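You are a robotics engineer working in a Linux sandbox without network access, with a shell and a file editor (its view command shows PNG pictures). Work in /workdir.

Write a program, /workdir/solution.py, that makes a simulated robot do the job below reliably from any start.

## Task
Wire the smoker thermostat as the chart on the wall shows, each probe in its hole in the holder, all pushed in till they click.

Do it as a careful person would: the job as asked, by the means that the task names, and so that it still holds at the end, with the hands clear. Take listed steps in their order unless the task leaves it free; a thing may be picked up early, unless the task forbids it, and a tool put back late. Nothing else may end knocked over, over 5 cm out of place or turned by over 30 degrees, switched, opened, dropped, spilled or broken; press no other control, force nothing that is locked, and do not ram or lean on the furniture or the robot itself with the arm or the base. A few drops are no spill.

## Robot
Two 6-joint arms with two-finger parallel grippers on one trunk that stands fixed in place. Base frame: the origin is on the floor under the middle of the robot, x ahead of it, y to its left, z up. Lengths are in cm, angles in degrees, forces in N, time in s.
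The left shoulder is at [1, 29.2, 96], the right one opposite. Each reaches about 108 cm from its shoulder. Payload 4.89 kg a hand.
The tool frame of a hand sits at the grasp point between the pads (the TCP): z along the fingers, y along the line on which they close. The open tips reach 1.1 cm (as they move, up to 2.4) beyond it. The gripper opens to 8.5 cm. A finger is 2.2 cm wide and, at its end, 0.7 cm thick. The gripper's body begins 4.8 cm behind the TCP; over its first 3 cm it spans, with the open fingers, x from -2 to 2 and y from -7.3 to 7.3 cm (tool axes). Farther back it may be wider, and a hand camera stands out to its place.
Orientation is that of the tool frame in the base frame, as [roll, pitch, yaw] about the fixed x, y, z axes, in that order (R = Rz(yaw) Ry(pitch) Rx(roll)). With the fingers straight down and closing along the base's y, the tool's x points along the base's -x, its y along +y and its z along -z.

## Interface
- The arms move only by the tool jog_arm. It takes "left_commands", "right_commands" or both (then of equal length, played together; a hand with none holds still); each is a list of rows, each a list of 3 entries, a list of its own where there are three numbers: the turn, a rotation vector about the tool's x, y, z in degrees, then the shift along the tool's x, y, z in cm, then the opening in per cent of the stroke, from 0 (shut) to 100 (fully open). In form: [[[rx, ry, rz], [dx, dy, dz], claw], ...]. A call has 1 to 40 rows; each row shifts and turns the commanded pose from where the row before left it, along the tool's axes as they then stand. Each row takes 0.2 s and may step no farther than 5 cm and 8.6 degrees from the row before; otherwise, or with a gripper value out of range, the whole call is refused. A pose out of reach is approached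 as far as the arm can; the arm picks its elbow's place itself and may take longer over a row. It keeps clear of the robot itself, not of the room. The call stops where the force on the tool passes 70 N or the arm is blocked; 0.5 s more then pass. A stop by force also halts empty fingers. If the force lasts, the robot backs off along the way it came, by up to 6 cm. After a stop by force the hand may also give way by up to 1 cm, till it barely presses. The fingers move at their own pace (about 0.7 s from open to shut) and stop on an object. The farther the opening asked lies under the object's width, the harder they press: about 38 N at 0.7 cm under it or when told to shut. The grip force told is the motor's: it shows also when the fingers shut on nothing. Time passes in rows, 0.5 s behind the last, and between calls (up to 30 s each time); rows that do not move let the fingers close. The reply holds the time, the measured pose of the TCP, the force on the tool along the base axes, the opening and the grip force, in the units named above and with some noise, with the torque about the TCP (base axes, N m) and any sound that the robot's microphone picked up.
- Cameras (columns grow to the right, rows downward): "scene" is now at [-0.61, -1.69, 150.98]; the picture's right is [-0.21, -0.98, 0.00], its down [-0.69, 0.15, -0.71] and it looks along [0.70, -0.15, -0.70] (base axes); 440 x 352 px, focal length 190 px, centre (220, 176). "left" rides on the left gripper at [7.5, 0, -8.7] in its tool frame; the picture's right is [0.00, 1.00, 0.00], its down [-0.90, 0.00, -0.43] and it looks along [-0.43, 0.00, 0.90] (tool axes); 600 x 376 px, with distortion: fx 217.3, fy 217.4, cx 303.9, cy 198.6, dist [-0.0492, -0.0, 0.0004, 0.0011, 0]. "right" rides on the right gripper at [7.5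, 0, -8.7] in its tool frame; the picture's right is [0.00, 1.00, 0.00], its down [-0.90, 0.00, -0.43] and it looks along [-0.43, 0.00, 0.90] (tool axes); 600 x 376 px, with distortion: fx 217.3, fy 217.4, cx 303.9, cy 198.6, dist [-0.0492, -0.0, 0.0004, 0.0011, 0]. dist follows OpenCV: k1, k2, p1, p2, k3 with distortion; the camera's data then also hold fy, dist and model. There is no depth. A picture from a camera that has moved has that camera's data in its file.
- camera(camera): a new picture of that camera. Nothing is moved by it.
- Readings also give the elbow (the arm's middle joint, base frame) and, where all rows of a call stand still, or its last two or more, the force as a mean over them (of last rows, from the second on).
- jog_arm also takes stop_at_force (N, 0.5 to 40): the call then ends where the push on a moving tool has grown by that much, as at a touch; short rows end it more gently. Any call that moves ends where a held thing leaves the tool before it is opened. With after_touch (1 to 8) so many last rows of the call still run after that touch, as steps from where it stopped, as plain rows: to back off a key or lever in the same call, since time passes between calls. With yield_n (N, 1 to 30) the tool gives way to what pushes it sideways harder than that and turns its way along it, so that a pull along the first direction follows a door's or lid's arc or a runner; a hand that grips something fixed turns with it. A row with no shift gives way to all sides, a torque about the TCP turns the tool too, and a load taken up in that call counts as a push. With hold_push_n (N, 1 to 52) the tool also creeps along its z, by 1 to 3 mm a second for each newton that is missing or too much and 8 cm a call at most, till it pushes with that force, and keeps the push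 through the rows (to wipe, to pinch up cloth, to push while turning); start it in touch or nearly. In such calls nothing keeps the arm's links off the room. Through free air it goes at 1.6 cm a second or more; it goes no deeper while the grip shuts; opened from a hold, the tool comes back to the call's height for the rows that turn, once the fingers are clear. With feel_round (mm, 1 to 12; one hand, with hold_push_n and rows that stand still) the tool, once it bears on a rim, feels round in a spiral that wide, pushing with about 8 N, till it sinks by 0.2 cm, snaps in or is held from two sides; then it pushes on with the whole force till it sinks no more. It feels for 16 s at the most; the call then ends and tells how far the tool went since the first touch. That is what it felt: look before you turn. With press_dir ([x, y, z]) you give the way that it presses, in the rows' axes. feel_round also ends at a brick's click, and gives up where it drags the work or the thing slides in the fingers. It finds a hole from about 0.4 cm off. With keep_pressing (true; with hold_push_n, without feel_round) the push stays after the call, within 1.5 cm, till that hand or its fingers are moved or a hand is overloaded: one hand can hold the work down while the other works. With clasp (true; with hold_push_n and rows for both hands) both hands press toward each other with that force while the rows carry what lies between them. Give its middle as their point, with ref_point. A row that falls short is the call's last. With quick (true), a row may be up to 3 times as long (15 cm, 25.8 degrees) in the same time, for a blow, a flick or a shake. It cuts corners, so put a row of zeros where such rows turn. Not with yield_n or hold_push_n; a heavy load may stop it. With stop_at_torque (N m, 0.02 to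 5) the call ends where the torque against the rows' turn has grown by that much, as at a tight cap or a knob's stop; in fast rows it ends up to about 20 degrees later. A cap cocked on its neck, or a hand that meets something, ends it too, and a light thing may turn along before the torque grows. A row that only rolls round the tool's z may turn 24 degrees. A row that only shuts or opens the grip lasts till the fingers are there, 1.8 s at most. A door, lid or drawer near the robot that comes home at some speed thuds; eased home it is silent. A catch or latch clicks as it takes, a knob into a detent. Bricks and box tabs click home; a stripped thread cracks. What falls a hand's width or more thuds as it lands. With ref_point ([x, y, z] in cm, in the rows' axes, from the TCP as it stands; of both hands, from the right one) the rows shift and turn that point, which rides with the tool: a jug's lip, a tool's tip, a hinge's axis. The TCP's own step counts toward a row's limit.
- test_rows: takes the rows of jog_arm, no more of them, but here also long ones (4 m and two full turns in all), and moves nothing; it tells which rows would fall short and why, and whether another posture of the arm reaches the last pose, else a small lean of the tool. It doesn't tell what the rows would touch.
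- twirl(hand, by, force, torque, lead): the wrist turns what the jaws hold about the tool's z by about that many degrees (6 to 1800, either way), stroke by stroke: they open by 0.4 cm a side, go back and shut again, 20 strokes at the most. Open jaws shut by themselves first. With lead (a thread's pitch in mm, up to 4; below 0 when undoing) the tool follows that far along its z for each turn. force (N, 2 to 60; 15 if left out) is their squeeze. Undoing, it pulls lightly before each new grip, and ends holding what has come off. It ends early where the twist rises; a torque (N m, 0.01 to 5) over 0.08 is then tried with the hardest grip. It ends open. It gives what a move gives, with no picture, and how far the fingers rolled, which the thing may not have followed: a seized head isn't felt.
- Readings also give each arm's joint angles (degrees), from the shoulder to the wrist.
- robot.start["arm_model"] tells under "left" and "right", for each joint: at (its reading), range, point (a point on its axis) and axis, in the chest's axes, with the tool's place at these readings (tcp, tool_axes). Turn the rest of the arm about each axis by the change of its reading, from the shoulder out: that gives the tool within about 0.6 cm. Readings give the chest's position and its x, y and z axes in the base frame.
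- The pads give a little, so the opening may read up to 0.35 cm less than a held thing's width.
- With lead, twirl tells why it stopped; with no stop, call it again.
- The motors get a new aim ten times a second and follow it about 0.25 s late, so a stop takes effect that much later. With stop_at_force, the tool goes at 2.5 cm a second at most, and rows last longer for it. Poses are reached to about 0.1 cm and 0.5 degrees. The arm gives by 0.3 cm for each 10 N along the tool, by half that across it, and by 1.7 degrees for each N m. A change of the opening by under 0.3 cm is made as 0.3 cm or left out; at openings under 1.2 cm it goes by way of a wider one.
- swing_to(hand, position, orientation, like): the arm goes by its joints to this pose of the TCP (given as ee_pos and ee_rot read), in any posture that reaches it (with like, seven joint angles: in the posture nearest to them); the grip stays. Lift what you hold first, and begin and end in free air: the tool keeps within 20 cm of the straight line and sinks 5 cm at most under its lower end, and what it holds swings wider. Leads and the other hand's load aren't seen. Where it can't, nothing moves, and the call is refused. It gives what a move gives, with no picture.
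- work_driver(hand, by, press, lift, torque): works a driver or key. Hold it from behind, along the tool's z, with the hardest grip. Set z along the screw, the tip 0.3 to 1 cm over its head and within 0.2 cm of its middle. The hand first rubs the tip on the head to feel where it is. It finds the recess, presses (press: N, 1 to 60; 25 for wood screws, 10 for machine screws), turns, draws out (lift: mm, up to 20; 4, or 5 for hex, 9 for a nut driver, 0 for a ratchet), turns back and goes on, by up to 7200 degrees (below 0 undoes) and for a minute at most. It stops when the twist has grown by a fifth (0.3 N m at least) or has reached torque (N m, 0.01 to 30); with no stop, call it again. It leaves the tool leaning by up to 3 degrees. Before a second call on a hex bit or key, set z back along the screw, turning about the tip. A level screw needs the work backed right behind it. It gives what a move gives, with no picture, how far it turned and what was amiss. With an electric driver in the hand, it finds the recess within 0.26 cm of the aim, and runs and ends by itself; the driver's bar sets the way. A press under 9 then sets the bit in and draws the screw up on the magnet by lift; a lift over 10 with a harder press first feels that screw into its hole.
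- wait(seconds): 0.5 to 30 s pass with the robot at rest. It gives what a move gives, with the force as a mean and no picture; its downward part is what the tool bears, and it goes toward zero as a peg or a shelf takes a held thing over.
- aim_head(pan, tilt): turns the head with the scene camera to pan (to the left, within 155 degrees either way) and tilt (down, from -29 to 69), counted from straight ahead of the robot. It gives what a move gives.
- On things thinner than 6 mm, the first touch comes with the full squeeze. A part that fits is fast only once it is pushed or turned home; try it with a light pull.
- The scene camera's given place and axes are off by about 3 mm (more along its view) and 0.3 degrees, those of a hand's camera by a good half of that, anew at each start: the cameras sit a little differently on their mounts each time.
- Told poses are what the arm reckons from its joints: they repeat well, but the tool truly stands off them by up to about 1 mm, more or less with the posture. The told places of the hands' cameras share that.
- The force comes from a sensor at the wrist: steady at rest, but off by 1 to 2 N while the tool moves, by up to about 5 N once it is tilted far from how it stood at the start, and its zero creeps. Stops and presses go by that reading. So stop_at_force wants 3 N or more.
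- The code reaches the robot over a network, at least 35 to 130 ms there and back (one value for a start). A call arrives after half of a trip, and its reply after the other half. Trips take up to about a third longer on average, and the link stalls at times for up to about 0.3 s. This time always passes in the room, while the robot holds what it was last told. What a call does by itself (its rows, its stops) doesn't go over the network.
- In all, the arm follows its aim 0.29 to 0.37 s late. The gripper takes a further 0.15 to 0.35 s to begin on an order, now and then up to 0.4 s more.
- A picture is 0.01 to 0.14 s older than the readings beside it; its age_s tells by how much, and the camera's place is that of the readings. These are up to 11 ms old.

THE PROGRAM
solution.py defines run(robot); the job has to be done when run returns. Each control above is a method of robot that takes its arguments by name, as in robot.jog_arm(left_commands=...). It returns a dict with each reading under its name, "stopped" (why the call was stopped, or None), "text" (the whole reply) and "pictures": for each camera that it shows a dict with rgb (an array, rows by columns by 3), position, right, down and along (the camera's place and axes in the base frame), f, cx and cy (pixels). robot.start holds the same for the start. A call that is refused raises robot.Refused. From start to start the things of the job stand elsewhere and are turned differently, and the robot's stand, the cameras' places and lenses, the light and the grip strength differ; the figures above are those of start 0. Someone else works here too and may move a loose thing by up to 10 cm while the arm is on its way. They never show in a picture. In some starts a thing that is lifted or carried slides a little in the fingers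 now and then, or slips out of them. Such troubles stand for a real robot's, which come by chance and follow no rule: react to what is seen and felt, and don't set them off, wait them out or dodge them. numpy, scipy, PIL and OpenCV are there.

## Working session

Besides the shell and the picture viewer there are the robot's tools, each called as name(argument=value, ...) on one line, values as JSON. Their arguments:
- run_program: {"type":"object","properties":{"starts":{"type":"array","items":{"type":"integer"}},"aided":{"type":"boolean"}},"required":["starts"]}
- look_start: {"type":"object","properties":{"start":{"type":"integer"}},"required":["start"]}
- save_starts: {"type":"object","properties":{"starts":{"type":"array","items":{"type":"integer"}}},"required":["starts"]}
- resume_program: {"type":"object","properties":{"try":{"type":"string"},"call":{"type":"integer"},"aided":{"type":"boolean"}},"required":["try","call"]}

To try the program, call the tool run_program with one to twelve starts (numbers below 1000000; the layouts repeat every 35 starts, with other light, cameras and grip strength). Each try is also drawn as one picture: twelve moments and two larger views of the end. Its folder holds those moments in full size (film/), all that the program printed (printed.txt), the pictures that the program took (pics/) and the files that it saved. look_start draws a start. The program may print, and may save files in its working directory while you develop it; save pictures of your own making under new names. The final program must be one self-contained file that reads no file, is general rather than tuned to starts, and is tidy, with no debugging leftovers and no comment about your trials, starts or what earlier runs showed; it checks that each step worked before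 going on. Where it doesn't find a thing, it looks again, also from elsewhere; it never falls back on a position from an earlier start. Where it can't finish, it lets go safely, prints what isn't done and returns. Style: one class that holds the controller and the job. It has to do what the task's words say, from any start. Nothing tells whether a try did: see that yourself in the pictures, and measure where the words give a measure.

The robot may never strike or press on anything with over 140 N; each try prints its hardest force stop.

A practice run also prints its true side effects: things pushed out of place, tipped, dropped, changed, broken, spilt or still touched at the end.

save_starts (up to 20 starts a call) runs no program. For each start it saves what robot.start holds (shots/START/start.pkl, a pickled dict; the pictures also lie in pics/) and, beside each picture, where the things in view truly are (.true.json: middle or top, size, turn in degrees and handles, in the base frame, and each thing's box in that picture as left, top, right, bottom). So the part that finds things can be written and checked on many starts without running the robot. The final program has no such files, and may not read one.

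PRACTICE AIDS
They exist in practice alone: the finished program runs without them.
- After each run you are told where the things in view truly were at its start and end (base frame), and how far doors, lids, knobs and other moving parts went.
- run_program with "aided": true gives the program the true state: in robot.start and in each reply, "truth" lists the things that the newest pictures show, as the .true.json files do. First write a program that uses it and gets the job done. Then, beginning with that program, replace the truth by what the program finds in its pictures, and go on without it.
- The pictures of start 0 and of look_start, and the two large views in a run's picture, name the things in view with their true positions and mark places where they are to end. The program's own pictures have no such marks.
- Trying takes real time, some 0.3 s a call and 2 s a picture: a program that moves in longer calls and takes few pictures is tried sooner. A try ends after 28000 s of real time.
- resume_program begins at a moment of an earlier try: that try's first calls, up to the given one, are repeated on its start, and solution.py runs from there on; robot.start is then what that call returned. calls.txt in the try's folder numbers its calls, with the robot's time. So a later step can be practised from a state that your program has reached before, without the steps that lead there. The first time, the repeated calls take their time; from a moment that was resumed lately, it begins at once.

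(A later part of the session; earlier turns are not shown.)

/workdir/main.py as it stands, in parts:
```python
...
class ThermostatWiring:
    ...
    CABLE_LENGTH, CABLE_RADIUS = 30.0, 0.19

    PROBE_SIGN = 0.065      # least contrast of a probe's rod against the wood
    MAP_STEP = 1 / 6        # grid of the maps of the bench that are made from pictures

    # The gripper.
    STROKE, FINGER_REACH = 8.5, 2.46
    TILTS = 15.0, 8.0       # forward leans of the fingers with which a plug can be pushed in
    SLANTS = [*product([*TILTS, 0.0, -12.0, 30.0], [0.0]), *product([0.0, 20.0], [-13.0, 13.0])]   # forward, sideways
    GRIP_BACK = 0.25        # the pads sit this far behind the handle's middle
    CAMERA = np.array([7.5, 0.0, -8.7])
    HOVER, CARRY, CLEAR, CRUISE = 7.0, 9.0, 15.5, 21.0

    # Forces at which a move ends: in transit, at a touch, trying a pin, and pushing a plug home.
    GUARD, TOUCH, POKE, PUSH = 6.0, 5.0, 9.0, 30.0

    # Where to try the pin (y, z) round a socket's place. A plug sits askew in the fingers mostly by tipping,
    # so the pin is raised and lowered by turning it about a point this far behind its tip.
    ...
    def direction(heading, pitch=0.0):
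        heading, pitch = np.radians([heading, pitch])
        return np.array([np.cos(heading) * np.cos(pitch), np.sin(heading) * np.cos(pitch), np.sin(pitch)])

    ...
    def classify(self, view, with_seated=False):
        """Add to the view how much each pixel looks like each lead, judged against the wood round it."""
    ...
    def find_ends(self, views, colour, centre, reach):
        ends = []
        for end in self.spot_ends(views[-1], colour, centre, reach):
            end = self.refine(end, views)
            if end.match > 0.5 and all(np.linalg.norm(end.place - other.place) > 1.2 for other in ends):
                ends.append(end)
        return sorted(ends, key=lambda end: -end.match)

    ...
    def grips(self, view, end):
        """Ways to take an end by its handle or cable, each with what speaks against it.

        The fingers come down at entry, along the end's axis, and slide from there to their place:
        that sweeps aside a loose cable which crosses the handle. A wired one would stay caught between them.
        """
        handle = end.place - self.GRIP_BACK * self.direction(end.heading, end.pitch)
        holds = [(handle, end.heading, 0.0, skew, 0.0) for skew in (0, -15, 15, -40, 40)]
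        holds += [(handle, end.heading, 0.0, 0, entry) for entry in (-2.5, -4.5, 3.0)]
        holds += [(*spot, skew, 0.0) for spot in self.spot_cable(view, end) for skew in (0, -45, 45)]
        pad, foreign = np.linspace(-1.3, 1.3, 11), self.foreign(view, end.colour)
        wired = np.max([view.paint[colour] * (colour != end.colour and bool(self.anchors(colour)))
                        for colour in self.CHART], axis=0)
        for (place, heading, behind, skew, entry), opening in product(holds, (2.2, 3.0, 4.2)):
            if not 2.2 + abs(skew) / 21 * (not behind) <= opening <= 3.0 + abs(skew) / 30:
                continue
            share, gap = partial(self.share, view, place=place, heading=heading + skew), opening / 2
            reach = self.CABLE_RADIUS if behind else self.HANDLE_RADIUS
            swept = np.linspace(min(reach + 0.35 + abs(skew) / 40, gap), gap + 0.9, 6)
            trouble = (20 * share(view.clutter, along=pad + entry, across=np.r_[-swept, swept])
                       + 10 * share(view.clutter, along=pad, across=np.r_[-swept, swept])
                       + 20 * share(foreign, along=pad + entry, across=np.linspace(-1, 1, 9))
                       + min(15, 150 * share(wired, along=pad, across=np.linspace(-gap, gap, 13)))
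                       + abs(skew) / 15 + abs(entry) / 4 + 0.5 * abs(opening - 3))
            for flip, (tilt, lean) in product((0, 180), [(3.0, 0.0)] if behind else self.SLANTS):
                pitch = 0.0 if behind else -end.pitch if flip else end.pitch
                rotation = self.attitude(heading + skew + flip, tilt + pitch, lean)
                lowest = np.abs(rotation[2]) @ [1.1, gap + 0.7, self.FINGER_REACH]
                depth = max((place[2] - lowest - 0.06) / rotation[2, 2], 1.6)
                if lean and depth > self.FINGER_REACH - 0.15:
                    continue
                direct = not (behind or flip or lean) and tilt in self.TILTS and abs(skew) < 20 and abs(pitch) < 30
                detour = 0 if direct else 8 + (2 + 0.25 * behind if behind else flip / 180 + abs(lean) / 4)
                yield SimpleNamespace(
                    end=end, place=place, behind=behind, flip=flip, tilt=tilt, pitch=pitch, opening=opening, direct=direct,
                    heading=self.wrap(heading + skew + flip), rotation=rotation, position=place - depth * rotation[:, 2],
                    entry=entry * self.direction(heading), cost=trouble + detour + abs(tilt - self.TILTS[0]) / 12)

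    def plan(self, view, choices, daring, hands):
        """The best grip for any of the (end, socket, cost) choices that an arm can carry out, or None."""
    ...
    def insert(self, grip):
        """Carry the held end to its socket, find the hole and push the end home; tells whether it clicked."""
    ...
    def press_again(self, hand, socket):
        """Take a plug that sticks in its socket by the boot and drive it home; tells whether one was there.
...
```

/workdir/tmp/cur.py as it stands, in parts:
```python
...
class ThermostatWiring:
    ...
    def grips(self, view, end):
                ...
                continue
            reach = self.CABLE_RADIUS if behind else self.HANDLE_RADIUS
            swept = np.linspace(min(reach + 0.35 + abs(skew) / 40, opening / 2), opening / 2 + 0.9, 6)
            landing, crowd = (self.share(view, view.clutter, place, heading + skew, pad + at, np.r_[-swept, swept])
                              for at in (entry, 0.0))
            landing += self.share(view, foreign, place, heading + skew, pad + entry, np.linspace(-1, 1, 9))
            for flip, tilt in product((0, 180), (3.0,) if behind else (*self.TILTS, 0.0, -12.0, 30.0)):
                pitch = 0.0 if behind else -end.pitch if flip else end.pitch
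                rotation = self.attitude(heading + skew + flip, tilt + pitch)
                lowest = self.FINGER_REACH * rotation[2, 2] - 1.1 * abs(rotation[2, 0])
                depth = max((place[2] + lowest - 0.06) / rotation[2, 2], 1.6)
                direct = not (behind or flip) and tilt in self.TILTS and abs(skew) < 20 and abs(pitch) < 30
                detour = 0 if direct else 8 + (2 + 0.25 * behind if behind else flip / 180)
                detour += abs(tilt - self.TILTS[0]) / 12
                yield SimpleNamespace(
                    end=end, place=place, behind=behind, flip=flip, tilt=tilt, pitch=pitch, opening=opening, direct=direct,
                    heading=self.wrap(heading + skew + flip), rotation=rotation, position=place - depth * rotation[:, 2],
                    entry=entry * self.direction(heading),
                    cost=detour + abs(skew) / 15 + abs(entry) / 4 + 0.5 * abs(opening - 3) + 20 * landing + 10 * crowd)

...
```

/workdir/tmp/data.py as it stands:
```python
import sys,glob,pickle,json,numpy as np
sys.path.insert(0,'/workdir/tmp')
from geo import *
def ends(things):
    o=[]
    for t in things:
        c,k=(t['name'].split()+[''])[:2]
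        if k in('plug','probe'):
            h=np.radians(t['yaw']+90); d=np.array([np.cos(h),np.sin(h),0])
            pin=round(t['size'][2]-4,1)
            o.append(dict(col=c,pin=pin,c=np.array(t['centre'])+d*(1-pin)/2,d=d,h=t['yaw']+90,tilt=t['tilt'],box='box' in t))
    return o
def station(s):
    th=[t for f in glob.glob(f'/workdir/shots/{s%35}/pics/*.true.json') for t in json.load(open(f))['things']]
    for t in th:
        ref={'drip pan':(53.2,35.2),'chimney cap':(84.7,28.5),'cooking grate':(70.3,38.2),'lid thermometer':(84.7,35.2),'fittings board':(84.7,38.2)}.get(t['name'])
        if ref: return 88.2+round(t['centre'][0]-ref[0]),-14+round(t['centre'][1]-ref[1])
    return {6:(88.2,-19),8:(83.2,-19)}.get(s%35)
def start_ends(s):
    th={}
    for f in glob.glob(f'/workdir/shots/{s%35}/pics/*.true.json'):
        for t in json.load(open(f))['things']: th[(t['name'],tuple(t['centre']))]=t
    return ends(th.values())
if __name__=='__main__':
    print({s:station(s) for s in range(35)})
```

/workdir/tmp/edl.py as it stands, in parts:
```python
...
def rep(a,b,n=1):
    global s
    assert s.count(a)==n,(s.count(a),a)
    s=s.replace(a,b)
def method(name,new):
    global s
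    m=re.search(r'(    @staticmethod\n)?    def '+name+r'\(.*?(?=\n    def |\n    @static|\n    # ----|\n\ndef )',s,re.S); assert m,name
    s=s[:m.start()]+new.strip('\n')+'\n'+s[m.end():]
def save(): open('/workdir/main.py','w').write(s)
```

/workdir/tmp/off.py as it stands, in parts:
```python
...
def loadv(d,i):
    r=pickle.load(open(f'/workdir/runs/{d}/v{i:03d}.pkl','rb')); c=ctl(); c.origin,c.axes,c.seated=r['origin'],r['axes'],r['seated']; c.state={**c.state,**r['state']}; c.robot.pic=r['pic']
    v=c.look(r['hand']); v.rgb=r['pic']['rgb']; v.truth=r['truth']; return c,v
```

```bash
cd /workdir && sed -n 800,1200p main.py
```

```text
        axis = self.direction(grip.heading, grip.pitch) @ rotation
        grip.tilt = np.degrees(np.arctan2(axis[2], -axis[0]))
        grip.direct &= self.holding(hand)
        return True

    def wrong_colour(self, grip):
        """Whether what is between the fingers plainly belongs to another lead."""
        view = self.classify(self.look(grip.hand))
        foreign = self.foreign(view, grip.end.colour)
        return self.share(view, foreign, grip.place, grip.heading, np.linspace(-0.3, 1.8, 8), [-0.2, 0, 0.2]) > 0.7

    def carry(self, grip, place, heading, guard=None, step=3.0):
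        """Bring the held point of the lead to a place, with the hand at that heading."""
        rotation = self.attitude(heading, grip.tilt)
        return self.move(grip.hand, place - rotation @ grip.held, rotation, guard or self.GUARD, step)

    def held_place(self, grip):
        position, rotation = self.pose(grip.hand)
        return position + rotation @ grip.held

    def lift_clear(self, grip):
        """Slip the end out from under any cable that crosses it, lift it, and draw back to where it can turn."""
        hand, pin = grip.hand, self.SOCKETS[grip.socket][1]
        ahead = self.direction(grip.heading + grip.flip)
        slip = -max(pin + 3.0, -grip.entry @ ahead) * ahead if grip.covered or grip.entry @ ahead < 0 else grip.entry
        grip.covered, grip.entry = False, np.zeros(3)
        position, rotation = self.aim[hand]
        while np.linalg.norm(slip) > 1 and self.hand_clearance(position + slip, rotation, 1.5) < 0.5:
            slip = 0.7 * slip
        if np.linalg.norm(slip) > 1:
            if not (self.shift(hand, [0, 0, 0.25], guard=self.GUARD) and self.shift(hand, slip, guard=self.GUARD)):
                return False
        if not self.shift(hand, [0, 0, self.CARRY - self.held_place(grip)[2]], guard=self.GUARD):
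            return False
        back = -(pin + 2.8) - self.held_place(grip)[0]
        return back > -0.5 or self.shift(hand, [back, 0, 0], guard=self.GUARD)

    def lower(self, grip, height):
        """Lower what is held till it is at that height or bears on something, and let it go."""
        hand = grip.hand
        drop = self.held_place(grip)[2] - height
        if drop < 2.5 or self.shift(hand, [0, 0, 1.5 - drop], guard=self.TOUCH):
            self.shift(hand, [0, 0, height - self.held_place(grip)[2]], guard=self.TOUCH, step=0.3)
        self.set_opening(hand, 3.0)

    def drag_back(self, grip):
        """Pull the held cable away from the devices, so that its end trails and points at them."""
        if self.shift(grip.hand, [0, 0, 4.0], guard=self.GUARD):
            x, y, z = self.held_place(grip)
            x = max(min(x - 5, -5 - self.SOCKETS[grip.socket][1] - grip.behind), -25)
            goal = np.array([x, np.clip(y, -32, 32), z])
            for anchor in self.anchors(grip.end.colour):
                goal = anchor + (goal - anchor) * min(1, (self.CABLE_LENGTH - grip.behind) / np.linalg.norm(goal - anchor))
            self.carry(grip, goal, grip.heading)
        self.lower(grip, 0.5)

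    def put_down(self, view, grip, wish, scatter):
        """Lay the held end on a free patch of bench near the wished (x, y, heading), where it is easy to take."""
        hand, pin = grip.hand, self.SOCKETS[grip.socket][1]
        heading = np.copysign(max(100.0, abs(grip.heading)), grip.heading) if grip.flip else wish[2]
        rotations = self.attitude(heading, grip.tilt), self.attitude(heading, self.TILTS[1])
        along, across, spots = np.arange(-3, pin + 2, 0.3), np.arange(-3, 3, 0.3), []
        for dx, dy in product(np.arange(-12, 7, 2.0), np.arange(-30, 31, 1.5)):
            x, y, _ = spot = np.array([wish[0] + dx, wish[1] + dy, self.HANDLE_RADIUS])
            tip = spot + (self.HANDLE + pin) * self.direction(heading + grip.flip)
            slack = all(np.linalg.norm(spot - anchor) < self.CABLE_LENGTH - 5 for anchor in self.anchors(grip.end.colour))
            if slack and -22 < x < -4 and -36 < y < 33 and self.distance(tip[None], self.DEVICES) > 2.5:
                crowd = self.share(view, view.clutter, spot, heading + grip.flip, along, across)
                spots.append((scatter * (60 * crowd + self.random.random()) + np.hypot(1.4 * dx, dy) / 4, spot))
        for _, spot in sorted(spots, key=lambda spot: spot[0]):
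            poses = [(spot - rotation @ grip.held, rotation) for rotation in rotations]
            if all(self.hand_clearance(*pose, 3.0) > 1 and self.arm_cost(hand, *pose) < 3 for pose in poses):
                if not (self.lift_clear(grip) and self.carry(grip, np.array([*spot[:2], self.CARRY]), heading)):
                    self.give_way(hand)
                break
        self.lower(grip, self.HANDLE_RADIUS + 0.05)

    def let_go(self, view, grip, wish, scatter):
        """Leave whatever the fingers hold where it will be easier to take."""
        if grip.behind:
            self.drag_back(grip)
        elif self.state[grip.hand + "_opening"] > 0.1:
            self.put_down(view, grip, wish, scatter)
        self.set_opening(grip.hand, 3.0)

    def socket_aim(self, socket):
        """A socket's place, corrected sideways by where the last plugs went in."""
        return self.socket_place(socket) + [0, np.mean(self.socket_shifts[-3:] or 0.0), 0]

    def seat_pose(self, socket, tilt):
        """The hand's pose on the handle of a plug that is home."""
        rotation = self.attitude(0, tilt)
        return self.socket_aim(socket) - [self.HANDLE + self.GRIP_BACK, 0, 0] - 2.1 * rotation[:, 2], rotation

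    def insert(self, grip):
        """Carry the held end to its socket, find the hole and push the end home; tells whether it clicked."""
        hand, (y, pin), level = grip.hand, self.SOCKETS[grip.socket], grip.tilt
        # Where the held point is when the pin's tip is at the socket's mouth.
        length = self.GRIP_BACK + self.HANDLE + pin
        mouth = self.socket_aim(grip.socket) - [length, 0, 0]
        arrived = self.lift_clear(grip) and self.carry(grip, np.array([mouth[0] - 2.3, mouth[1], self.CARRY]), 0)
        grip.heading = self.heading_of(self.aim[hand][1])
        # A first touch on the plain front over the socket tells how far the pin stands out of the fingers.
        tries = [(0, 1.2, 0)] + [(side, up * (1 - length / self.PIVOT), up / self.PIVOT) for side, up in self.SEARCH]
        front = mouth[0] + 1.0
        for count, (*offset, turn) in enumerate(tries):
            grip.tilt = level + np.degrees(turn)
            if not (arrived and self.holding(hand) and self.carry(grip, mouth + [-0.9, *offset], 0)):
                break
            self.sight(grip, *offset)
            self.clicked = False
            self.carry(grip, mouth + [1.7, *offset], 0, self.POKE, 0.15)
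            reached = self.held_place(grip)[0]
            if reached > front + 0.15:
                if count and self.seat(grip, front):
                    self.socket_shifts.append(self.held_place(grip)[1] - y)
                    return True
                self.draw_back(grip, mouth[0] - 2.0)
                break
            front = min(front, reached)
            self.draw_back(grip, mouth[0] - 0.9)
        grip.tilt = level
        return False

    def draw_back(self, grip, x):
        self.shift(grip.hand, [x - self.held_place(grip)[0], 0, 0], guard=self.PUSH)

    def seat(self, grip, front):
        """Work a pin that has entered its hole home; tells whether it clicked."""
        hand, pin, entered = grip.hand, self.SOCKETS[grip.socket][1], self.held_place(grip)
        for attempt in range(5):
            before = self.held_place(grip)[0]
            if attempt or before < front + min(pin - 0.8, 0.5):
                self.ease_in(hand)
            # A hand that has strayed is tipping the plug against the front: the pin isn't in the hole.
            if np.linalg.norm((self.held_place(grip) - entered)[1:]) > 0.7:
                break
            way = front + pin - self.held_place(grip)[0]
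            if way > 2.0 and not self.shift(hand, [way - 1.4, 0, 0], guard=self.PUSH / 2, step=0.3) and attempt < 2:
                continue
            if self.holding(hand) and self.push_home(hand, front + pin - self.held_place(grip)[0]):
                break
            # The fingers may have slid off the handle, or along it.
            if not self.holding(hand) or self.held_place(grip)[0] > front + pin - 0.1:
                self.press_again(hand, grip.socket)
                break
            if attempt and self.held_place(grip)[0] < before + 0.15:
                break
        return self.clicked

    def ease_in(self, hand):
        """Free a pin that binds in its hole: the wrist circles and gives way under a light push."""
        inward = self.pose(hand)[1][0].tolist()
        self.jog(hand, [(np.zeros(3), np.zeros(3))] * 2, hold_push_n=self.POKE, feel_round=3, press_dir=inward)
        self.aim[hand] = self.pose(hand)

    def sight(self, grip, y, z):
        pass

    def push_force(self, hand):
        return -(np.array(self.state[hand + "_contact_force"]) @ self.axes)[0]

    def push_home(self, hand, way):
        """Push the plug on by the way that is left and firmly against its seat; tells whether it clicked."""
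        self.shift(hand, [way + 1.2, 0, 0], guard=self.PUSH, step=0.15)
        for _ in range(2):
            if not (self.clicked or self.state["stopped"]) and self.push_force(hand) < self.PUSH - 2:
                self.shift(hand, [0.3, 0, 0], step=0.15)
        if self.push_force(hand) > 6:
            self.shift(hand, [-0.03 * (self.push_force(hand) - 4), 0, 0])
        return self.clicked

    def press_again(self, hand, socket):
        """Take a plug that sticks in its socket by the boot and drive it home; tells whether one was there.

        The fingers then bear on the handle's rear face, so they can't slide as they do along the handle.
        """
        poses = [self.seat_pose(socket, tilt) for tilt in self.TILTS[::-1]]
        position, rotation = min(poses, key=lambda pose: np.isinf(self.arm_cost(hand, *pose)))
        position = position - [3.0, 0, 0]
        self.set_opening(hand, 2.5)
        if np.linalg.norm((self.aim[hand][0] - position)[1:]) > 1.5:
            self.travel(hand, position - 6 * rotation[:, 2], rotation)
        for _ in range(3):
            self.set_opening(hand, 2.5)
            self.move(hand, position, rotation, guard=self.TOUCH, step=0.4)
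            self.set_opening(hand, 0.0)
            width = self.state[hand + "_opening"]
            if width < 0.5:
                return False
            # A plug that stands far out is caught by its handle, and takes a second push.
            self.clicked = False
            if self.push_home(hand, 0.5 if width < 1.1 else 3.0) or width < 1.1:
                break
        return True

    def secure(self, socket):
        """Make sure of a plug that may have come loose; tells whether it is in its socket."""
        pose = self.seat_pose(socket, self.TILTS[0])
        hand = min(self.arms, key=lambda hand: self.arm_cost(hand, *pose) + 0.7 * (hand != self.working))
        found = self.press_again(hand, socket)
        self.set_opening(hand, 2.5)
        return found

    # ------------------------------------------------------------------ the job

    def take(self, view, choices, failures):
        """Pick up one of the ends, more freely after each failure; gives the grip or None."""
        if not choices:
            return None
        daring = 2.0 * max(0, failures - 1)
        grip = self.plan(view, choices, daring, list(self.arms))
        end, socket = (grip.end, grip.socket) if grip else choices[failures % len(choices)][:2]
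        grip = self.approach(view, end, socket, grip, daring)
        return grip if grip and self.pick(grip) else None

    def make_room(self, colour):
        """Lay a lead's ends beyond the right end of the row, where no wired lead will hang over them."""
        for rank, wish in enumerate(self.SIDING):
            for failures in range(3):
                view, ends = self.search(colour, 2, failures)
                choices = sorted(self.choices(ends, self.CHART[colour]), key=lambda choice: choice[0].place[1])
                if len(choices) < 2 or choices[1][0].place[1] < self.SIDING[1][1] + 2:
                    return
                if choices[rank][0].place[1] < wish[1] + 2:
                    break
                grip = self.take(view, [choices[rank]], failures)
                if grip:
                    self.let_go(view, grip, wish, scatter=0.05)
                    if not grip.behind:
                        break

    def wire(self, colour):
        """Put both ends of a lead into their sockets."""
        failures = 0
        while failures < 8:
            sockets = [name for name in self.CHART[colour] if name not in self.seated]
            if not sockets:
                return
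            view, ends = self.search(colour, len(sockets), failures)
            grip = self.take(view, self.choices(ends, sockets), failures)
            if grip is None:
                failures += 1 if ends else 4
            elif grip.direct and self.insert(grip):
                self.set_opening(grip.hand, 2.5)
                self.seated.add(grip.socket)
                print(f"{colour} lead: clicked into {grip.socket}")
                failures = 0
            else:
                failures += 1
                # A long way would fold or cross the cable, so the end comes nearer to its socket only by degrees.
                (goal, pin), (x, y, _) = self.SOCKETS[grip.socket], self.held_place(grip)
                y += np.clip(goal - y, -2 * failures, 2 * failures)
                self.let_go(view, grip, (np.clip(x, -16, -7 - pin / 2), y, 0.0), scatter=1.0)

    def inspect(self):
        """Look at the plugs from above; gives the sockets at which the right colour shows."""
        handle = self.raster(np.linspace(-2.8, -1.8, 6), np.linspace(-0.35, 0.35, 5), 0.3)
        shown = set()
        for y in (-15.0, 2.0, 20.0):
            view = self.classify(self.look_down(self.nearer_hand(y), np.array([-8.5, y, 0.0])), with_seated=True)
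            shown |= {name for colour, names in self.CHART.items() for name in names
                      if self.sample(view, view.paint[colour], self.socket_place(name) + handle).mean() > 0.4}
        return shown

    def withdraw(self, hand):
        """Set down anything that the hand still holds and take the hand away."""
        if not self.opening[hand]:
            self.shift(hand, [0, 0, 2.8 - self.pose(hand)[0][2]], guard=self.TOUCH, step=0.3)
            self.set_opening(hand, 3.0)
        self.park(hand)

    def run(self):
        try:
            self.locate()
            self.make_room("yellow")
            for _ in range(3):
                for colour in self.CHART:
                    self.wire(colour)
                shown = self.inspect()
                doubtful, self.doubtful = self.doubtful | (shown ^ self.seated), set()
                secured = {name for name in self.SOCKETS if name in doubtful and self.secure(name)}
                self.seated = (self.seated & shown) | secured
                if len(self.seated) == len(self.SOCKETS) and not self.doubtful:
                    break
        except (RuntimeError, ValueError, self.robot.Refused) as trouble:
            print("stopped:", trouble)
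        if self.working:
            self.withdraw(self.working)
        missing = [f"{colour} lead in {name}" for colour, names in self.CHART.items() for name in names
                   if name not in self.seated]
        print("not done: " + ", ".join(missing) if missing else "all five leads are wired")


def run(robot):
    ThermostatWiring(robot).run()
```

```bash
cd /workdir && cat tmp/dev.py && cat mk.sh && cat tmp/edl.py && cat tmp/feas6.py && cat tmp/sum.py && cat tmp/lg.sh && cat off.py 2>/dev/null || cat tmp/off.py
```

```text
# ---------------------------------------------------------------- dev layer (not part of the final program)
import pickle, traceback, time
np.set_printoptions(precision=2, suppress=True, linewidth=200)
LOG = open("log.txt", "w")
def log(*a):
    print(*a, file=LOG, flush=True)

class Spy:
    def __init__(s, robot):
        s.r = robot; s.start = robot.start; s.Refused = robot.Refused; s.n = 0; s.pic = -1; s.truth = None
    def __getattr__(s, name):
        f = getattr(s.r, name)
        def call(**k):
            r = f(**k); s.n += 1
            for line in str(r.get("text", "")).split("\n"):
                if "leant" in line: log("   LEAN", f"#{s.n}", line)
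            if s.n == 750: raise RuntimeError('dev limit')
            if name == "camera":
                s.pic += 1; s.last = r; s.truth = r.get("truth")
            return r
        return call

def true_ends(c):
    o = []
    T = c.robot.truth
    if isinstance(T, dict): T = T.get("things", [])
    for t in T or []:
        col, k = (t["name"].split() + [""])[:2]
        if k in ("plug", "probe"):
            h = np.radians(t["yaw"] + 90); d = np.array([np.cos(h), np.sin(h), 0]); pin = round(t["size"][2] - 4, 1)
            for sg in (1, -1):
                o.append(dict(col=col, pin=pin, c=(np.array(t["centre"]) + sg * d * (1 - pin) / 2 - c.origin) @ c.axes, h=t["yaw"] + 90 * sg, tilt=t["tilt"]))
    return o

def show(x):
    if isinstance(x, SimpleNamespace) and hasattr(x, "rotation"):
        return (f"grip[{getattr(x,'hand','?')} {x.end.colour}->{getattr(x,'socket','?')} at {x.place} h{x.heading:.0f} skew{ThermostatWiring.wrap(x.heading-x.flip-x.end.heading):.0f} t{x.tilt:.0f} "
                f"en{np.linalg.norm(x.entry):.1f} cov{getattr(x,'covered','?')} flip{x.flip} behind{x.behind} op{x.opening} direct{int(x.direct)} cost{x.cost:.1f}]")
    if isinstance(x, SimpleNamespace) and hasattr(x, "match"):
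        return f"end[{x.colour} {x.place} h{x.heading:.0f} p{x.pitch:.0f} m{x.match:.2f} pin{x.long_pin:.2f}]"
    if isinstance(x, SimpleNamespace): return "view"
    if isinstance(x, (list, tuple)): return "(" + ", ".join(map(show, x)) + ")"
    return str(x)

class Dev(ThermostatWiring):
    def jog(s, hand, steps, **o):
        ok = super().jog(hand, steps, **o)
        p, R = s.pose(hand); st = s.state
        log(f"   . #{s.robot.n} t{st['clock']:.0f} {hand[0]} n{len(steps)} g{o.get('stop_at_force','-')} p{p} h{np.degrees(np.arctan2(-R[0,1],R[1,1])):.0f} F{np.round(st[hand+'_contact_force'],1)} op{st[hand+'_opening']:.2f}",
            ("STOP " + (str(st["stopped"])[:60] if "force on the tool change" in str(st["stopped"]) else str(st["stopped"]))) if st["stopped"] else "", st.get("heard") or "")
        return ok
    def look(s, hand):
        v = super().look(hand)
        v.id = s.robot.pic
        pickle.dump(dict(pic=s.robot.last["pictures"][hand], hand=hand, state={k: x for k, x in s.state.items() if k not in ("pictures",)},
                         origin=s.origin, axes=s.axes, seated=set(s.seated), truth=s.robot.truth), open(f"v{v.id:03d}.pkl", "wb"))
        log(f"  look v{v.id:03d} #{s.robot.n} {hand} {v.tool[0]}")
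        return v
    def sight(s, grip, y, z):
        if z == 1.2:
            v = s.look(grip.hand); hp = s.held_place(grip)
            T = [t for t in true_ends(s) if t["col"] == grip.end.colour and abs(s.wrap(t["h"])) < 90]
            if T:
                t = min(T, key=lambda t: np.linalg.norm(t["c"] - hp))
                log("  inhand", grip.socket, "off", t["c"] - hp - [s.GRIP_BACK, 0, 0], "h", s.wrap(t["h"]), "tilt", t["tilt"])
    def note(s, x):
        log('  shares', {k: round(float(v), 2) for k, v in x.items()})
    def find_ends(s, views, colour, *a):
        E = super().find_ends(views, colour, *a)
        T = [t for t in true_ends(s) if t["col"] == colour]
        for e in E:
            x = ""
            if T:
                t = min(T, key=lambda t: np.linalg.norm(t["c"] - e.place) + abs(s.wrap(e.heading - t["h"])) / 200)
                x = f"true pin{t['pin']} err{e.place - t['c']} dh{s.wrap(e.heading - t['h']):.0f} tilt{t['tilt']}"
            log("  found", show(e), x)
        if not E: log("  found nothing", colour, [(t["c"], t["h"]) for t in T])
        return E

def traced(name):
    base = getattr(ThermostatWiring, name)
    def f(s, *a, **k):
        if name not in QUIET: log(f"> {name} #{s.robot.n}", *map(show, a))
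        r = base(s, *a, **k)
        log(f"< {name} #{s.robot.n}", show(r))
        return r
    setattr(Dev, name, f)
QUIET = ("plan", "fit_sockets", "find_battery", "approach", "pick", "push_home")
for name in "make_room wire search plan approach pick insert push_home put_down fit_sockets find_battery locate inspect press_again secure drag_back seat ease_in".split():
    if hasattr(ThermostatWiring, name): traced(name)

def run(robot):
    c = Dev(Spy(robot))
    try:
        c.run()
    except Exception:
        traceback.print_exc(); log(traceback.format_exc())
    log("origin", c.origin, c.socket_shifts)
    print("calls", c.robot.n, "pics", c.robot.pic + 1, "clock", c.state["clock"])
#!/bin/bash
cd /workdir; cat main.py tmp/dev.py > solution.py; python3 -c "import ast;ast.parse(open('solution.py').read())"
import re
s=open('/workdir/main.py').read()
def rep(a,b,n=1):
    global s
    assert s.count(a)==n,(s.count(a),a)
    s=s.replace(a,b)
def method(name,new):
    global s
    m=re.search(r'(    @staticmethod\n)?    def '+name+r'\(.*?(?=\n    def |\n    @static|\n    # ----|\n\ndef )',s,re.S); assert m,name
    s=s[:m.start()]+new.strip('\n')+'\n'+s[m.end():]
def save(): open('/workdir/main.py','w').write(s)
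import sys,time; sys.path.insert(0,'/workdir/tmp')
from off import *
from itertools import product
c=ctl(83.2,-14)
def best(place,h,styles):
    b=(-9,None)
    for (skew,op,en),(tilt,lean),flip in product(styles[0],styles[1],(0,180)):
        hh=c.wrap(h+skew+flip)
        if abs(hh)>130: continue
        R=c.attitude(hh,tilt,lean); low=np.abs(R[2])@[1.1,op/2+.7,c.FINGER_REACH]; depth=max((place[2]-low-.06)/R[2,2],1.6)
        if lean and depth>2.31: continue
        P=place-depth*R[:,2]; e=en*c.direction(h+skew)
        r=c.hand_clearance(P,R,op)
        if r<b[0]: continue
        r=min(r,*(c.hand_clearance(P+e+[0,0,k],R,op) for k in (0,2.3,4.7,7)),c.hand_clearance(P+e/2,R,op))
        if r>b[0]: b=(round(r,2),(hh,tilt,lean,op,en,round(depth,1)))
    return b
S0=[(0,2.2,0),(15,3,0),(-15,3,0),(40,4.2,0),(-40,4.2,0),(0,2.2,-2.5),(0,2.2,-4.5),(0,2.2,3)]
S1=S0+[(40,4.2,-4.5),(-40,4.2,-4.5)]; S2=S1+[(60,5,-4.5),(-60,5,-4.5)]
T0=[(t,0) for t in (15,8,0,-12,30)]; T1=T0+list(product((0,20),(-13,13))); T2=T0+[(40,0)]
styles={'old':(S0,T0),'lean':(S0,T1),'S1':(S1,T0),'S2':(S2,T0),'S1 t40':(S1,T2),'S2 t40':(S2,T2),'S2 t40 lean':(S2,T1+[(40,0)])}
c.seated=set(c.SOCKETS)-{'POINT'}
rng=np.random.default_rng(0)
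E=[(np.array([rng.uniform(-8,-2),rng.uniform(-24,10),.68]),rng.uniform(-90,90)) for _ in range(150)]
for n,s in styles.items():
    r=np.array([best(p,h,s)[0] for p,h in E]); x=np.array([p[0] for p,h in E])
    print(n,[(a,float(round(np.mean(r[(x>a)&(x<a+2)]>0.3),2))) for a in (-8,-6,-4)],best(np.array([-4.9,-10.3,.68]),68,s),best(np.array([-3.5,-9.3,.68]),66,s))
import sys,re,glob
for d in sorted(sum([glob.glob(f'/workdir/runs/{a}*') for a in sys.argv[1:]],[])):
    L=open(d+'/log.txt').read().split('\n'); out=[]; pokes=0
    for l in L:
        if l.startswith('> make_room') : out.append('| room')
        if l.startswith('> wire') : out.append('| '+l.split()[-1][:3])
        if l.startswith('< plan') and l.endswith('None'): out.append('noplan')
        if l.startswith('< approach') and l.endswith('None'): out.append('APP'+l.split()[2])
        if l.startswith('< pick') and l.endswith('False'): out.append('PICK'+l.split()[2])
        if l.startswith('> put_down'): out.append('put'+l.split()[2])
        if l.startswith('> drag_back'): out.append('drag'+l.split()[2])
        if l.startswith('< search') and l.endswith('())'): out.append('NOTFOUND'+l.split()[2])
        if l.startswith('> insert'):
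            pokes=0; m=re.search(r'->(\w+ ?[ABC]?) .*\] h(-?\d+) skew(-?\d+) t(?:-?\d+) en([\d.]+) cov(\w+)',l); name=m[1].split()[-1][:3]+f'(h{m[2]}'+(f' s{m[3]}' if m[3] not in('0','-0') else '')+(f' e{m[4]}' if m[4]!='0.0' else '')+(' c' if m[5]=='True' else '')+')'
        if ' g9.0 ' in l: pokes+=1
        if l.startswith('< insert'): out.append(name+(f'x{pokes}' if pokes!=2 else '')+('' if l.endswith('True') else 'FAIL'+l.split()[2]))
        if 'STOP' in l and 'sank' not in l and (' g6.0 ' in l or ' g- ' in l): out.append('snag'+l.split()[1])
        if l.endswith('pop'): out.append('POP'+l.split()[1])
        if l.startswith('< secure'): out.append('P' if l.endswith('True') else 'Pgone')
        if l.startswith('> ease_in'): out.append('feel'+l.split()[2])
        if l.startswith('> press_again') and not prev.startswith('> secure'): out.append('again'+l.split()[2])
        prev=l
        if l.startswith('> inspect'): out.append('| insp')
        if 'LEAN' in l: out.append('LEAN'+l.split()[1])
        if l.startswith('< push_from_behind'): out.append('behind'+l.split()[2]+l.split()[3][0])
        if 'left the tool' in l: out.append('SLIP'+l.split()[1])
        if 'Traceback' in l: out.append('CRASH')
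    s=' '.join(out); s=re.sub(r'(\| (blu|yel|red|whi|bla) )+(?=\| )','',s)
    print(d.split('/')[-1],s,'==',open(d+'/printed.txt').read().strip().split('\n')[-2:])
#!/bin/bash
# lg.sh run from to [width] [filter]
awk -v a=$2 -v b=$3 '{if(match($0,/#[0-9]+/)) n=substr($0,RSTART+1,RLENGTH-1)+0; if(n>=a&&n<=b) print}' /workdir/runs/$1/log.txt | sed 's/STOP stopped in row/ST/; s/(\(right\|left\) hand): the force on the tool.*/F/' | grep -v "${5:-zzzz}" | cut -c1-${4:-170}
# offline helpers: build views from saved replies
import sys; sys.path[:0]=['/workdir','/workdir/tmp']
from data import *
import importlib, main
from main import ThermostatWiring as TW
from scipy.spatial.transform import Rotation
np.set_printoptions(precision=2,suppress=True,linewidth=200)
class Fake:
    Refused=ValueError
    def __init__(s): s.start=pickle.load(open('/workdir/shots/0/start.pkl','rb'))
    def camera(s,camera): return {'pictures':{camera:s.pic}}
def ctl(X=0,Y=0):
    c=TW(Fake()); c.origin=np.array([X,Y,74.]); return c
def view(c,p,hand='left',opening=8.5):
    # tool pose from the camera pose
    Rc=np.array([p['right'],p['down'],p['along']]).T
    Rt=np.array([[0,1,0],[-0.9026,0,-0.4305],[-0.4305,0,0.9026]]).T
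    R=Rc@Rt.T; P=p['position']-R@[7.47,0,-8.65]
    c.state=dict(c.state); c.state[hand+'_ee_pos']=P; c.state[hand+'_ee_rot']=Rotation.from_matrix(R).as_euler('xyz',degrees=True); c.state[hand+'_opening']=opening
    c.robot.pic=p; v=c.look(hand); v.rgb=p['rgb']; return v
def pk(f):
    r=pickle.load(open(f,'rb')); return list(r['pictures'].values())[0]
def loadv(d,i):
    r=pickle.load(open(f'/workdir/runs/{d}/v{i:03d}.pkl','rb')); c=ctl(); c.origin,c.axes,c.seated=r['origin'],r['axes'],r['seated']; c.state={**c.state,**r['state']}; c.robot.pic=r['pic']
    v=c.look(r['hand']); v.rgb=r['pic']['rgb']; v.truth=r['truth']; return c,v
```

```bash
cd /workdir && cp main.py tmp/main_v8.py && cat > tmp/e29.py <<'EOF'
from edl import *
rep('''    SLANTS = [*product([*TILTS, 0.0, -12.0, 30.0], [0.0]), *product([0.0, 20.0], [-13.0, 13.0])]   # forward, sideways
''','''    SLANTS = 0.0, -12.0, 30.0, 40.0     # further leans, to get an end out of a tight place
''')
method('attitude','''
    @staticmethod
    def attitude(heading, tilt):
        """Fingers down and leaning by tilt toward the heading, with the hand camera trailing."""
        return Rotation.from_euler("yz", [180 - tilt, heading], degrees=True).as_matrix()
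''')
rep('''        that sweeps aside a loose cable which crosses the handle. A wired one would stay caught between them.
''','''        that sweeps aside a loose cable which crosses the handle. A wired one would stay caught between them.
        Fingers that lean far go in along their own axis, and so reach under plugs that are in.
''')
rep("for skew in (0, -15, 15, -40, 40)]","for skew in (0, -15, 15, -40, 40, -60, 60)]")
rep("product(holds, (2.2, 3.0, 4.2))","product(holds, (2.2, 3.0, 4.2, 5.0))")
rep("2.2 + abs(skew) / 21 * (not behind)","2.2 + abs(skew) / 22 * (not behind)")
rep('''            for flip, (tilt, lean) in product((0, 180), [(3.0, 0.0)] if behind else self.SLANTS):''',
    '''            for flip, tilt in product((0, 180), [3.0] if behind else self.TILTS + self.SLANTS):''')
rep("self.attitude(heading + skew + flip, tilt + pitch, lean)","self.attitude(heading + skew + flip, tilt + pitch)")
rep('''                if lean and depth > self.FINGER_REACH - 0.15:
                    continue
                direct = not (behind or flip or lean) and''','''                way_in = entry * self.direction(heading) if entry or tilt < 25 else -6 * rotation[:, 2]
                direct = not (behind or flip) and''')
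rep("flip / 180 + abs(lean) / 4)","flip / 180)")
rep("entry=entry * self.direction(heading), cost","entry=way_in, cost")
save()
EOF
cd tmp && python3 e29.py && cd .. && ls runs/024_start18/*.pkl | tail -5 && tmp/lg.sh 024_start18 380 700 200 '   \. ' | tail -60
```

```text
runs/024_start18/v119.pkl
runs/024_start18/v120.pkl
runs/024_start18/v121.pkl
runs/024_start18/v122.pkl
runs/024_start18/v123.pkl
  look v110 #441 right [-6.55 -5.48 19.94]
  found end[yellow [ -4.91 -10.52   0.68] h69 p0 m0.81 pin0.02] true pin1.4 err[-0.07 -0.39 -0.32] dh4 tilt77
< plan #441 None
< approach #441 None
> search #441 yellow 1 3
  look v111 #443 right [-17.   -18.83  20.98]
  found end[yellow [ -4.91 -10.07   0.68] h76 p0 m0.67 pin0.02] true pin1.4 err[-0.07  0.06 -0.32] dh11 tilt77
< search #443 (view, (end[yellow [ -4.91 -10.07   0.68] h76 p0 m0.67 pin0.02]))
< plan #443 grip[right yellow->POINT at [ -6.74 -13.74   0.19] h-35 skew69 t3 en0.0 cov? flip180 behind8.018041907772698 op3.0 direct0 cost18.0]
  look v112 #445 right [-6.71 -5.53 19.97]
  found end[yellow [ -4.89 -10.56   0.68] h69 p0 m0.85 pin0.01] true pin1.4 err[-0.05 -0.43 -0.32] dh4 tilt77
< plan #445 None
< approach #445 None
> search #445 yellow 1 4
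  look v113 #447 right [-17.01 -18.85  21.01]
  found end[yellow [-4.88 -9.96  0.68] h76 p0 m0.67 pin0.03] true pin1.4 err[-0.04  0.17 -0.32] dh11 tilt77
< search #447 (view, (end[yellow [-4.88 -9.96  0.68] h76 p0 m0.67 pin0.03]))
< plan #447 grip[right yellow->POINT at [ -6.72 -13.96   0.19] h-35 skew69 t3 en0.0 cov? flip180 behind8.132730262144033 op4.2 direct0 cost20.8]
  look v114 #449 right [-6.72 -5.66 19.99]
  found end[yellow [ -4.91 -10.51   0.68] h69 p0 m0.86 pin0.01] true pin1.4 err[-0.06 -0.38 -0.32] dh4 tilt77
< plan #449 None
< approach #449 None
> search #449 yellow 1 5
  look v115 #451 right [-17.02 -18.87  20.97]
  found end[yellow [ -4.86 -10.02   0.68] h76 p0 m0.69 pin0.03] true pin1.4 err[-0.02  0.11 -0.32] dh11 tilt77
< search #451 (view, (end[yellow [ -4.86 -10.02   0.68] h76 p0 m0.69 pin0.03]))
< plan #451 None
  look v116 #453 right [-4.97 -1.78 19.96]
  found end[yellow [ -4.86 -10.48   0.68] h68 p0 m0.89 pin0.03] true pin1.4 err[-0.02 -0.36 -0.32] dh3 tilt77
< plan #453 None
< approach #453 None
> search #453 yellow 1 6
  look v117 #455 right [ -3.03 -24.87  21.03]
  found end[yellow [ -5.01 -10.16   0.68] h71 p0 m0.69 pin0.02] true pin1.4 err[-0.17 -0.04 -0.32] dh6 tilt77
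< search #455 (view, (end[yellow [ -5.01 -10.16   0.68] h71 p0 m0.69 pin0.02]))
< plan #455 None
  look v118 #457 right [-4.97 -1.91 19.98]
  found end[yellow [ -4.87 -10.53   0.68] h68 p0 m0.90 pin0.04] true pin1.4 err[-0.03 -0.4  -0.32] dh3 tilt77
< plan #457 None
< approach #457 None
> search #457 yellow 1 7
  look v119 #459 right [ -3.   -24.85  20.99]
  found end[yellow [ -5.   -10.14   0.68] h70 p0 m0.70 pin0.02] true pin1.4 err[-0.15 -0.01 -0.32] dh5 tilt77
< search #459 (view, (end[yellow [ -5.   -10.14   0.68] h70 p0 m0.70 pin0.02]))
< plan #459 None
  look v120 #461 right [-5.02 -1.89 19.96]
  found end[yellow [ -4.89 -10.51   0.68] h68 p0 m0.88 pin0.03] true pin1.4 err[-0.04 -0.39 -0.32] dh3 tilt77
< plan #461 None
< approach #461 None
< wire #461 None
> wire #461 white
< wire #461 None
> wire #461 black
< wire #461 None
> inspect #461
  look v121 #463 right [ -0.27 -15.02  19.99]
  look v122 #465 right [-0.29  1.97 19.94]
  look v123 #468 left [-0.34 19.98 19.83]
< inspect #468 {'FAN', 'POWER', 'FLAT', 'BLOWER', 'HOLDER B', 'BATTERY', 'HOLDER A', 'PIT', 'HOLDER C'}
origin [ 82.85 -14.05  74.  ] [np.float64(0.007557473936603998), np.float64(0.032416946974758165), np.float64(0.017345706064794797), np.float64(0.029610868554757683), np.float64(0.04116920150655545), 
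```

```bash
cd /workdir && grep -l "left the tool" runs/*/log.txt | head; grep -il "slip\|slid" runs/*/printed.txt | head; cat > tmp/t18.py <<'EOF'
import sys,time; sys.path.insert(0,'/workdir/tmp')
from off import *
for i in (116,118,119,111):
    c,v=loadv('024_start18',i); c.classify(v)
    E=c.find_ends([v],'yellow',np.array([-4.9,-10.4]),3)
    t=time.time(); g=c.plan(v,[(E[0],'POINT',0.0)],0.0,['left','right'])
    print(i,time.time()-t, g and (g.hand,g.place,g.heading,g.tilt,g.opening,g.entry,g.behind,g.cost))
EOF
python3 tmp/t18.py; python3 tmp/sum.py 024 | cut -c1-420
```

```text
runs/013_start9/log.txt
runs/015_start18/log.txt
runs/021_start18/log.txt
116 1.0860540866851807 ('right', array([ -4.78, -10.72,   0.68]), np.float64(8.29260507074946), 30.0, 5.0, array([-2.97, -0.43,  5.2 ]), 0.0, np.float64(32.08717180593354))
118 1.5210633277893066 ('right', array([ -4.79, -10.76,   0.68]), np.float64(8.361769112629077), 30.0, 5.0, array([-2.97, -0.44,  5.2 ]), 0.0, np.float64(32.69845350036473))
119 1.4313206672668457 ('right', array([ -5.08, -10.55,   0.68]), np.float64(10.04916082365341), 30.0, 5.0, array([-2.95, -0.52,  5.2 ]), 0.0, np.float64(41.48968719177311))
111 1.3471949100494385 ('right', array([ -5.34, -10.16,   0.68]), np.float64(4.95835371523151), 30.0, 4.2, array([-2.99, -0.26,  5.2 ]), 0.0, np.float64(35.772067299809905))
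024_start18 | room put#32 put#51 | blu C(h66) FLA(h67) | red B(h-20) PIT(h76) | yel put#174 feel#210 POI(h13 s-15)x4FAIL#213 put#213 A(h-118) noplan noplan APP#248 noplan APP#252 noplan noplan APP#256 noplan noplan APP#260 noplan APP#264 noplan APP#268 noplan noplan APP#272 noplan APP#276 | whi BLO(h6) FAN(h-15) | bla POW(h-11) BAT(h46) | insp Pgone | yel noplan noplan APP#393 noplan noplan APP#397 noplan APP#401 nop
024_start34 | room put#32 put#50 | blu FLA(h-30) C(h-59) | red feel#124 feel#126 feel#129 B(h14)x1FAIL#131 put#131 B(h51 e4.5 c) PICK#180 PICK#195 PICK#211 snag#212 feel#243 feel#245 again#247 PIT(h-85 e3.0) | yel POI(h-11) A(h-63) | whi FAN(h-10) BLO(h56) | bla POW(h-8) BAT(h81) | insp P P P == ['all five leads are wired', 'calls 437 pics 80 clock 1025.4']
024_start35 | room | blu feel#45 C(h-35) FLA(h11) | red B(h83) PIT(h95) | yel drag#139 POI(h6) A(h-61) | whi FAN(h27) BLO(h47) | bla POW(h-13) BAT(h74) | insp == ['all five leads are wired', 'calls 303 pics 65 clock 664.7']
024_start36 | room | blu FLA(h-3) feel#67 C(h-48) | red B(h-31)x3 PIT(h59) | yel POI(h0) A(h-64) | whi FAN(h90) BLO(h80) | bla POW(h-38) BAT(h66) | insp == ['all five leads are wired', 'calls 281 pics 59 clock 632.1']
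024_start37 | room put#32 put#50 | blu feel#77 C(h-19) FLA(h54) | red feel#134 feel#136 B(h86 e2.5 c)x3 PIT(h91) | yel POI(h-11) A(h-62 s15) | whi FAN(h7) feel#267 again#270 BLO(h49)x3 | bla POW(h-7) BAT(h71) | insp == ['all five leads are wired', 'calls 339 pics 66 clock 771.3']
024_start38 | room put#32 put#50 | blu FLA(h26) C(h-23) | red B(h-12) PIT(h66) | yel POI(h-9) A(h-63) | whi FAN(h13) BLO(h45) | bla POW(h-15) BAT(h76) | insp == ['all five leads are wired', 'calls 317 pics 66 clock 719.4']
024_start39 | room put#32 put#50 | blu FLA(h20) C(h-46) | red B(h-10) PIT(h71) | yel POI(h-9) feel#205 A(h-60) | whi FAN(h-14) BLO(h60) | bla POW(h32) BAT(h70) | insp == ['all five leads are wired', 'calls 319 pics 66 clock 697.3']
024_start40 | room put#32 put#50 | blu FLA(h-0) C(h-52) | red B(h17) PIT(h75) | yel POI(h-9) A(h-63) | whi FAN(h9) BLO(h40) | bla POW(h-15) BAT(h50) | insp == ['all five leads are wired', 'calls 319 pics 66 clock 655.5']
024_start41 | room put#32 put#50 | blu feel#77 C(h33) FLA(h65) | red B(h26) PIT(h85) | yel again#182 POI(h-10)FAIL#190 put#190 POI(h10) A(h-58)x4 | whi FAN(h-12) BLO(h34) | bla BAT(h39) PICK#339 snag#360 POW(h8 e2.5)x0FAIL#360 put#360 snag#362 drag#383 POW(h-29) | insp P P P P P P P P P == ['all five leads are wired', 'calls 485 pics 83 clock 1034.9']
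024_start43 | room put#32 put#50 | blu FLA(h-10) C(h-50) | red feel#127 B(h-17) put#144 PIT(h43) | yel POI(h-8) A(h-63) | whi FAN(h-27) BLO(h4) | bla BAT(h-5) POW(h-43) | insp == ['all five leads are wired', 'calls 331 pics 70 clock 737.3']
024_start44 | room | blu FLA(h-15) C(h-38) | red feel#96 B(h72 e3.0) PIT(h88)x3 | yel POI(h28) put#164 A(h-75) | whi FAN(h-37) BLO(h31) | bla POW(h-29)x3 BAT(h31 s-15)x6 | insp == ['all five leads are wired', 'calls 316 pics 63 clock 683.3']
024_start61 | room put#32 put#50 | blu FLA(h-11) C(h-25) | red B(h-30) drag#144 snag#170 PIT(h53 e2.5)x0FAIL#170 put#170 PIT(h0) | yel POI(h-10) feel#246 A(h-64) | whi BLO(h65) drag#290 drag#308 FAN(h-71 c) | bla BAT(h-13) POW(h-49) | insp P P P == ['all five leads are wired', 'calls 420 pics 82 clock 921.0']
```

```bash
cd /workdir && cat > tmp/stress1.py <<'EOF'

# stress: every plug is driven home by press_again, and all are secured at the end
class Dev1(Dev):
    def seat(s, grip, front):
        s.clicked = False
        s.press_again(grip.hand, grip.socket)
        return s.clicked
    def inspect(s):
        r = super().inspect()
        if not getattr(s, "once", 0): s.doubtful |= s.seated
        s.once = 1
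        return r
Dev = Dev1
EOF
cat > mk.sh <<'EOF'
#!/bin/bash
cd /workdir; cat main.py tmp/dev.py $1 > solution.py; python3 -c "import ast;ast.parse(open('solution.py').read())"
EOF
./mk.sh tmp/stress1.py
```

```text
(no output)
```

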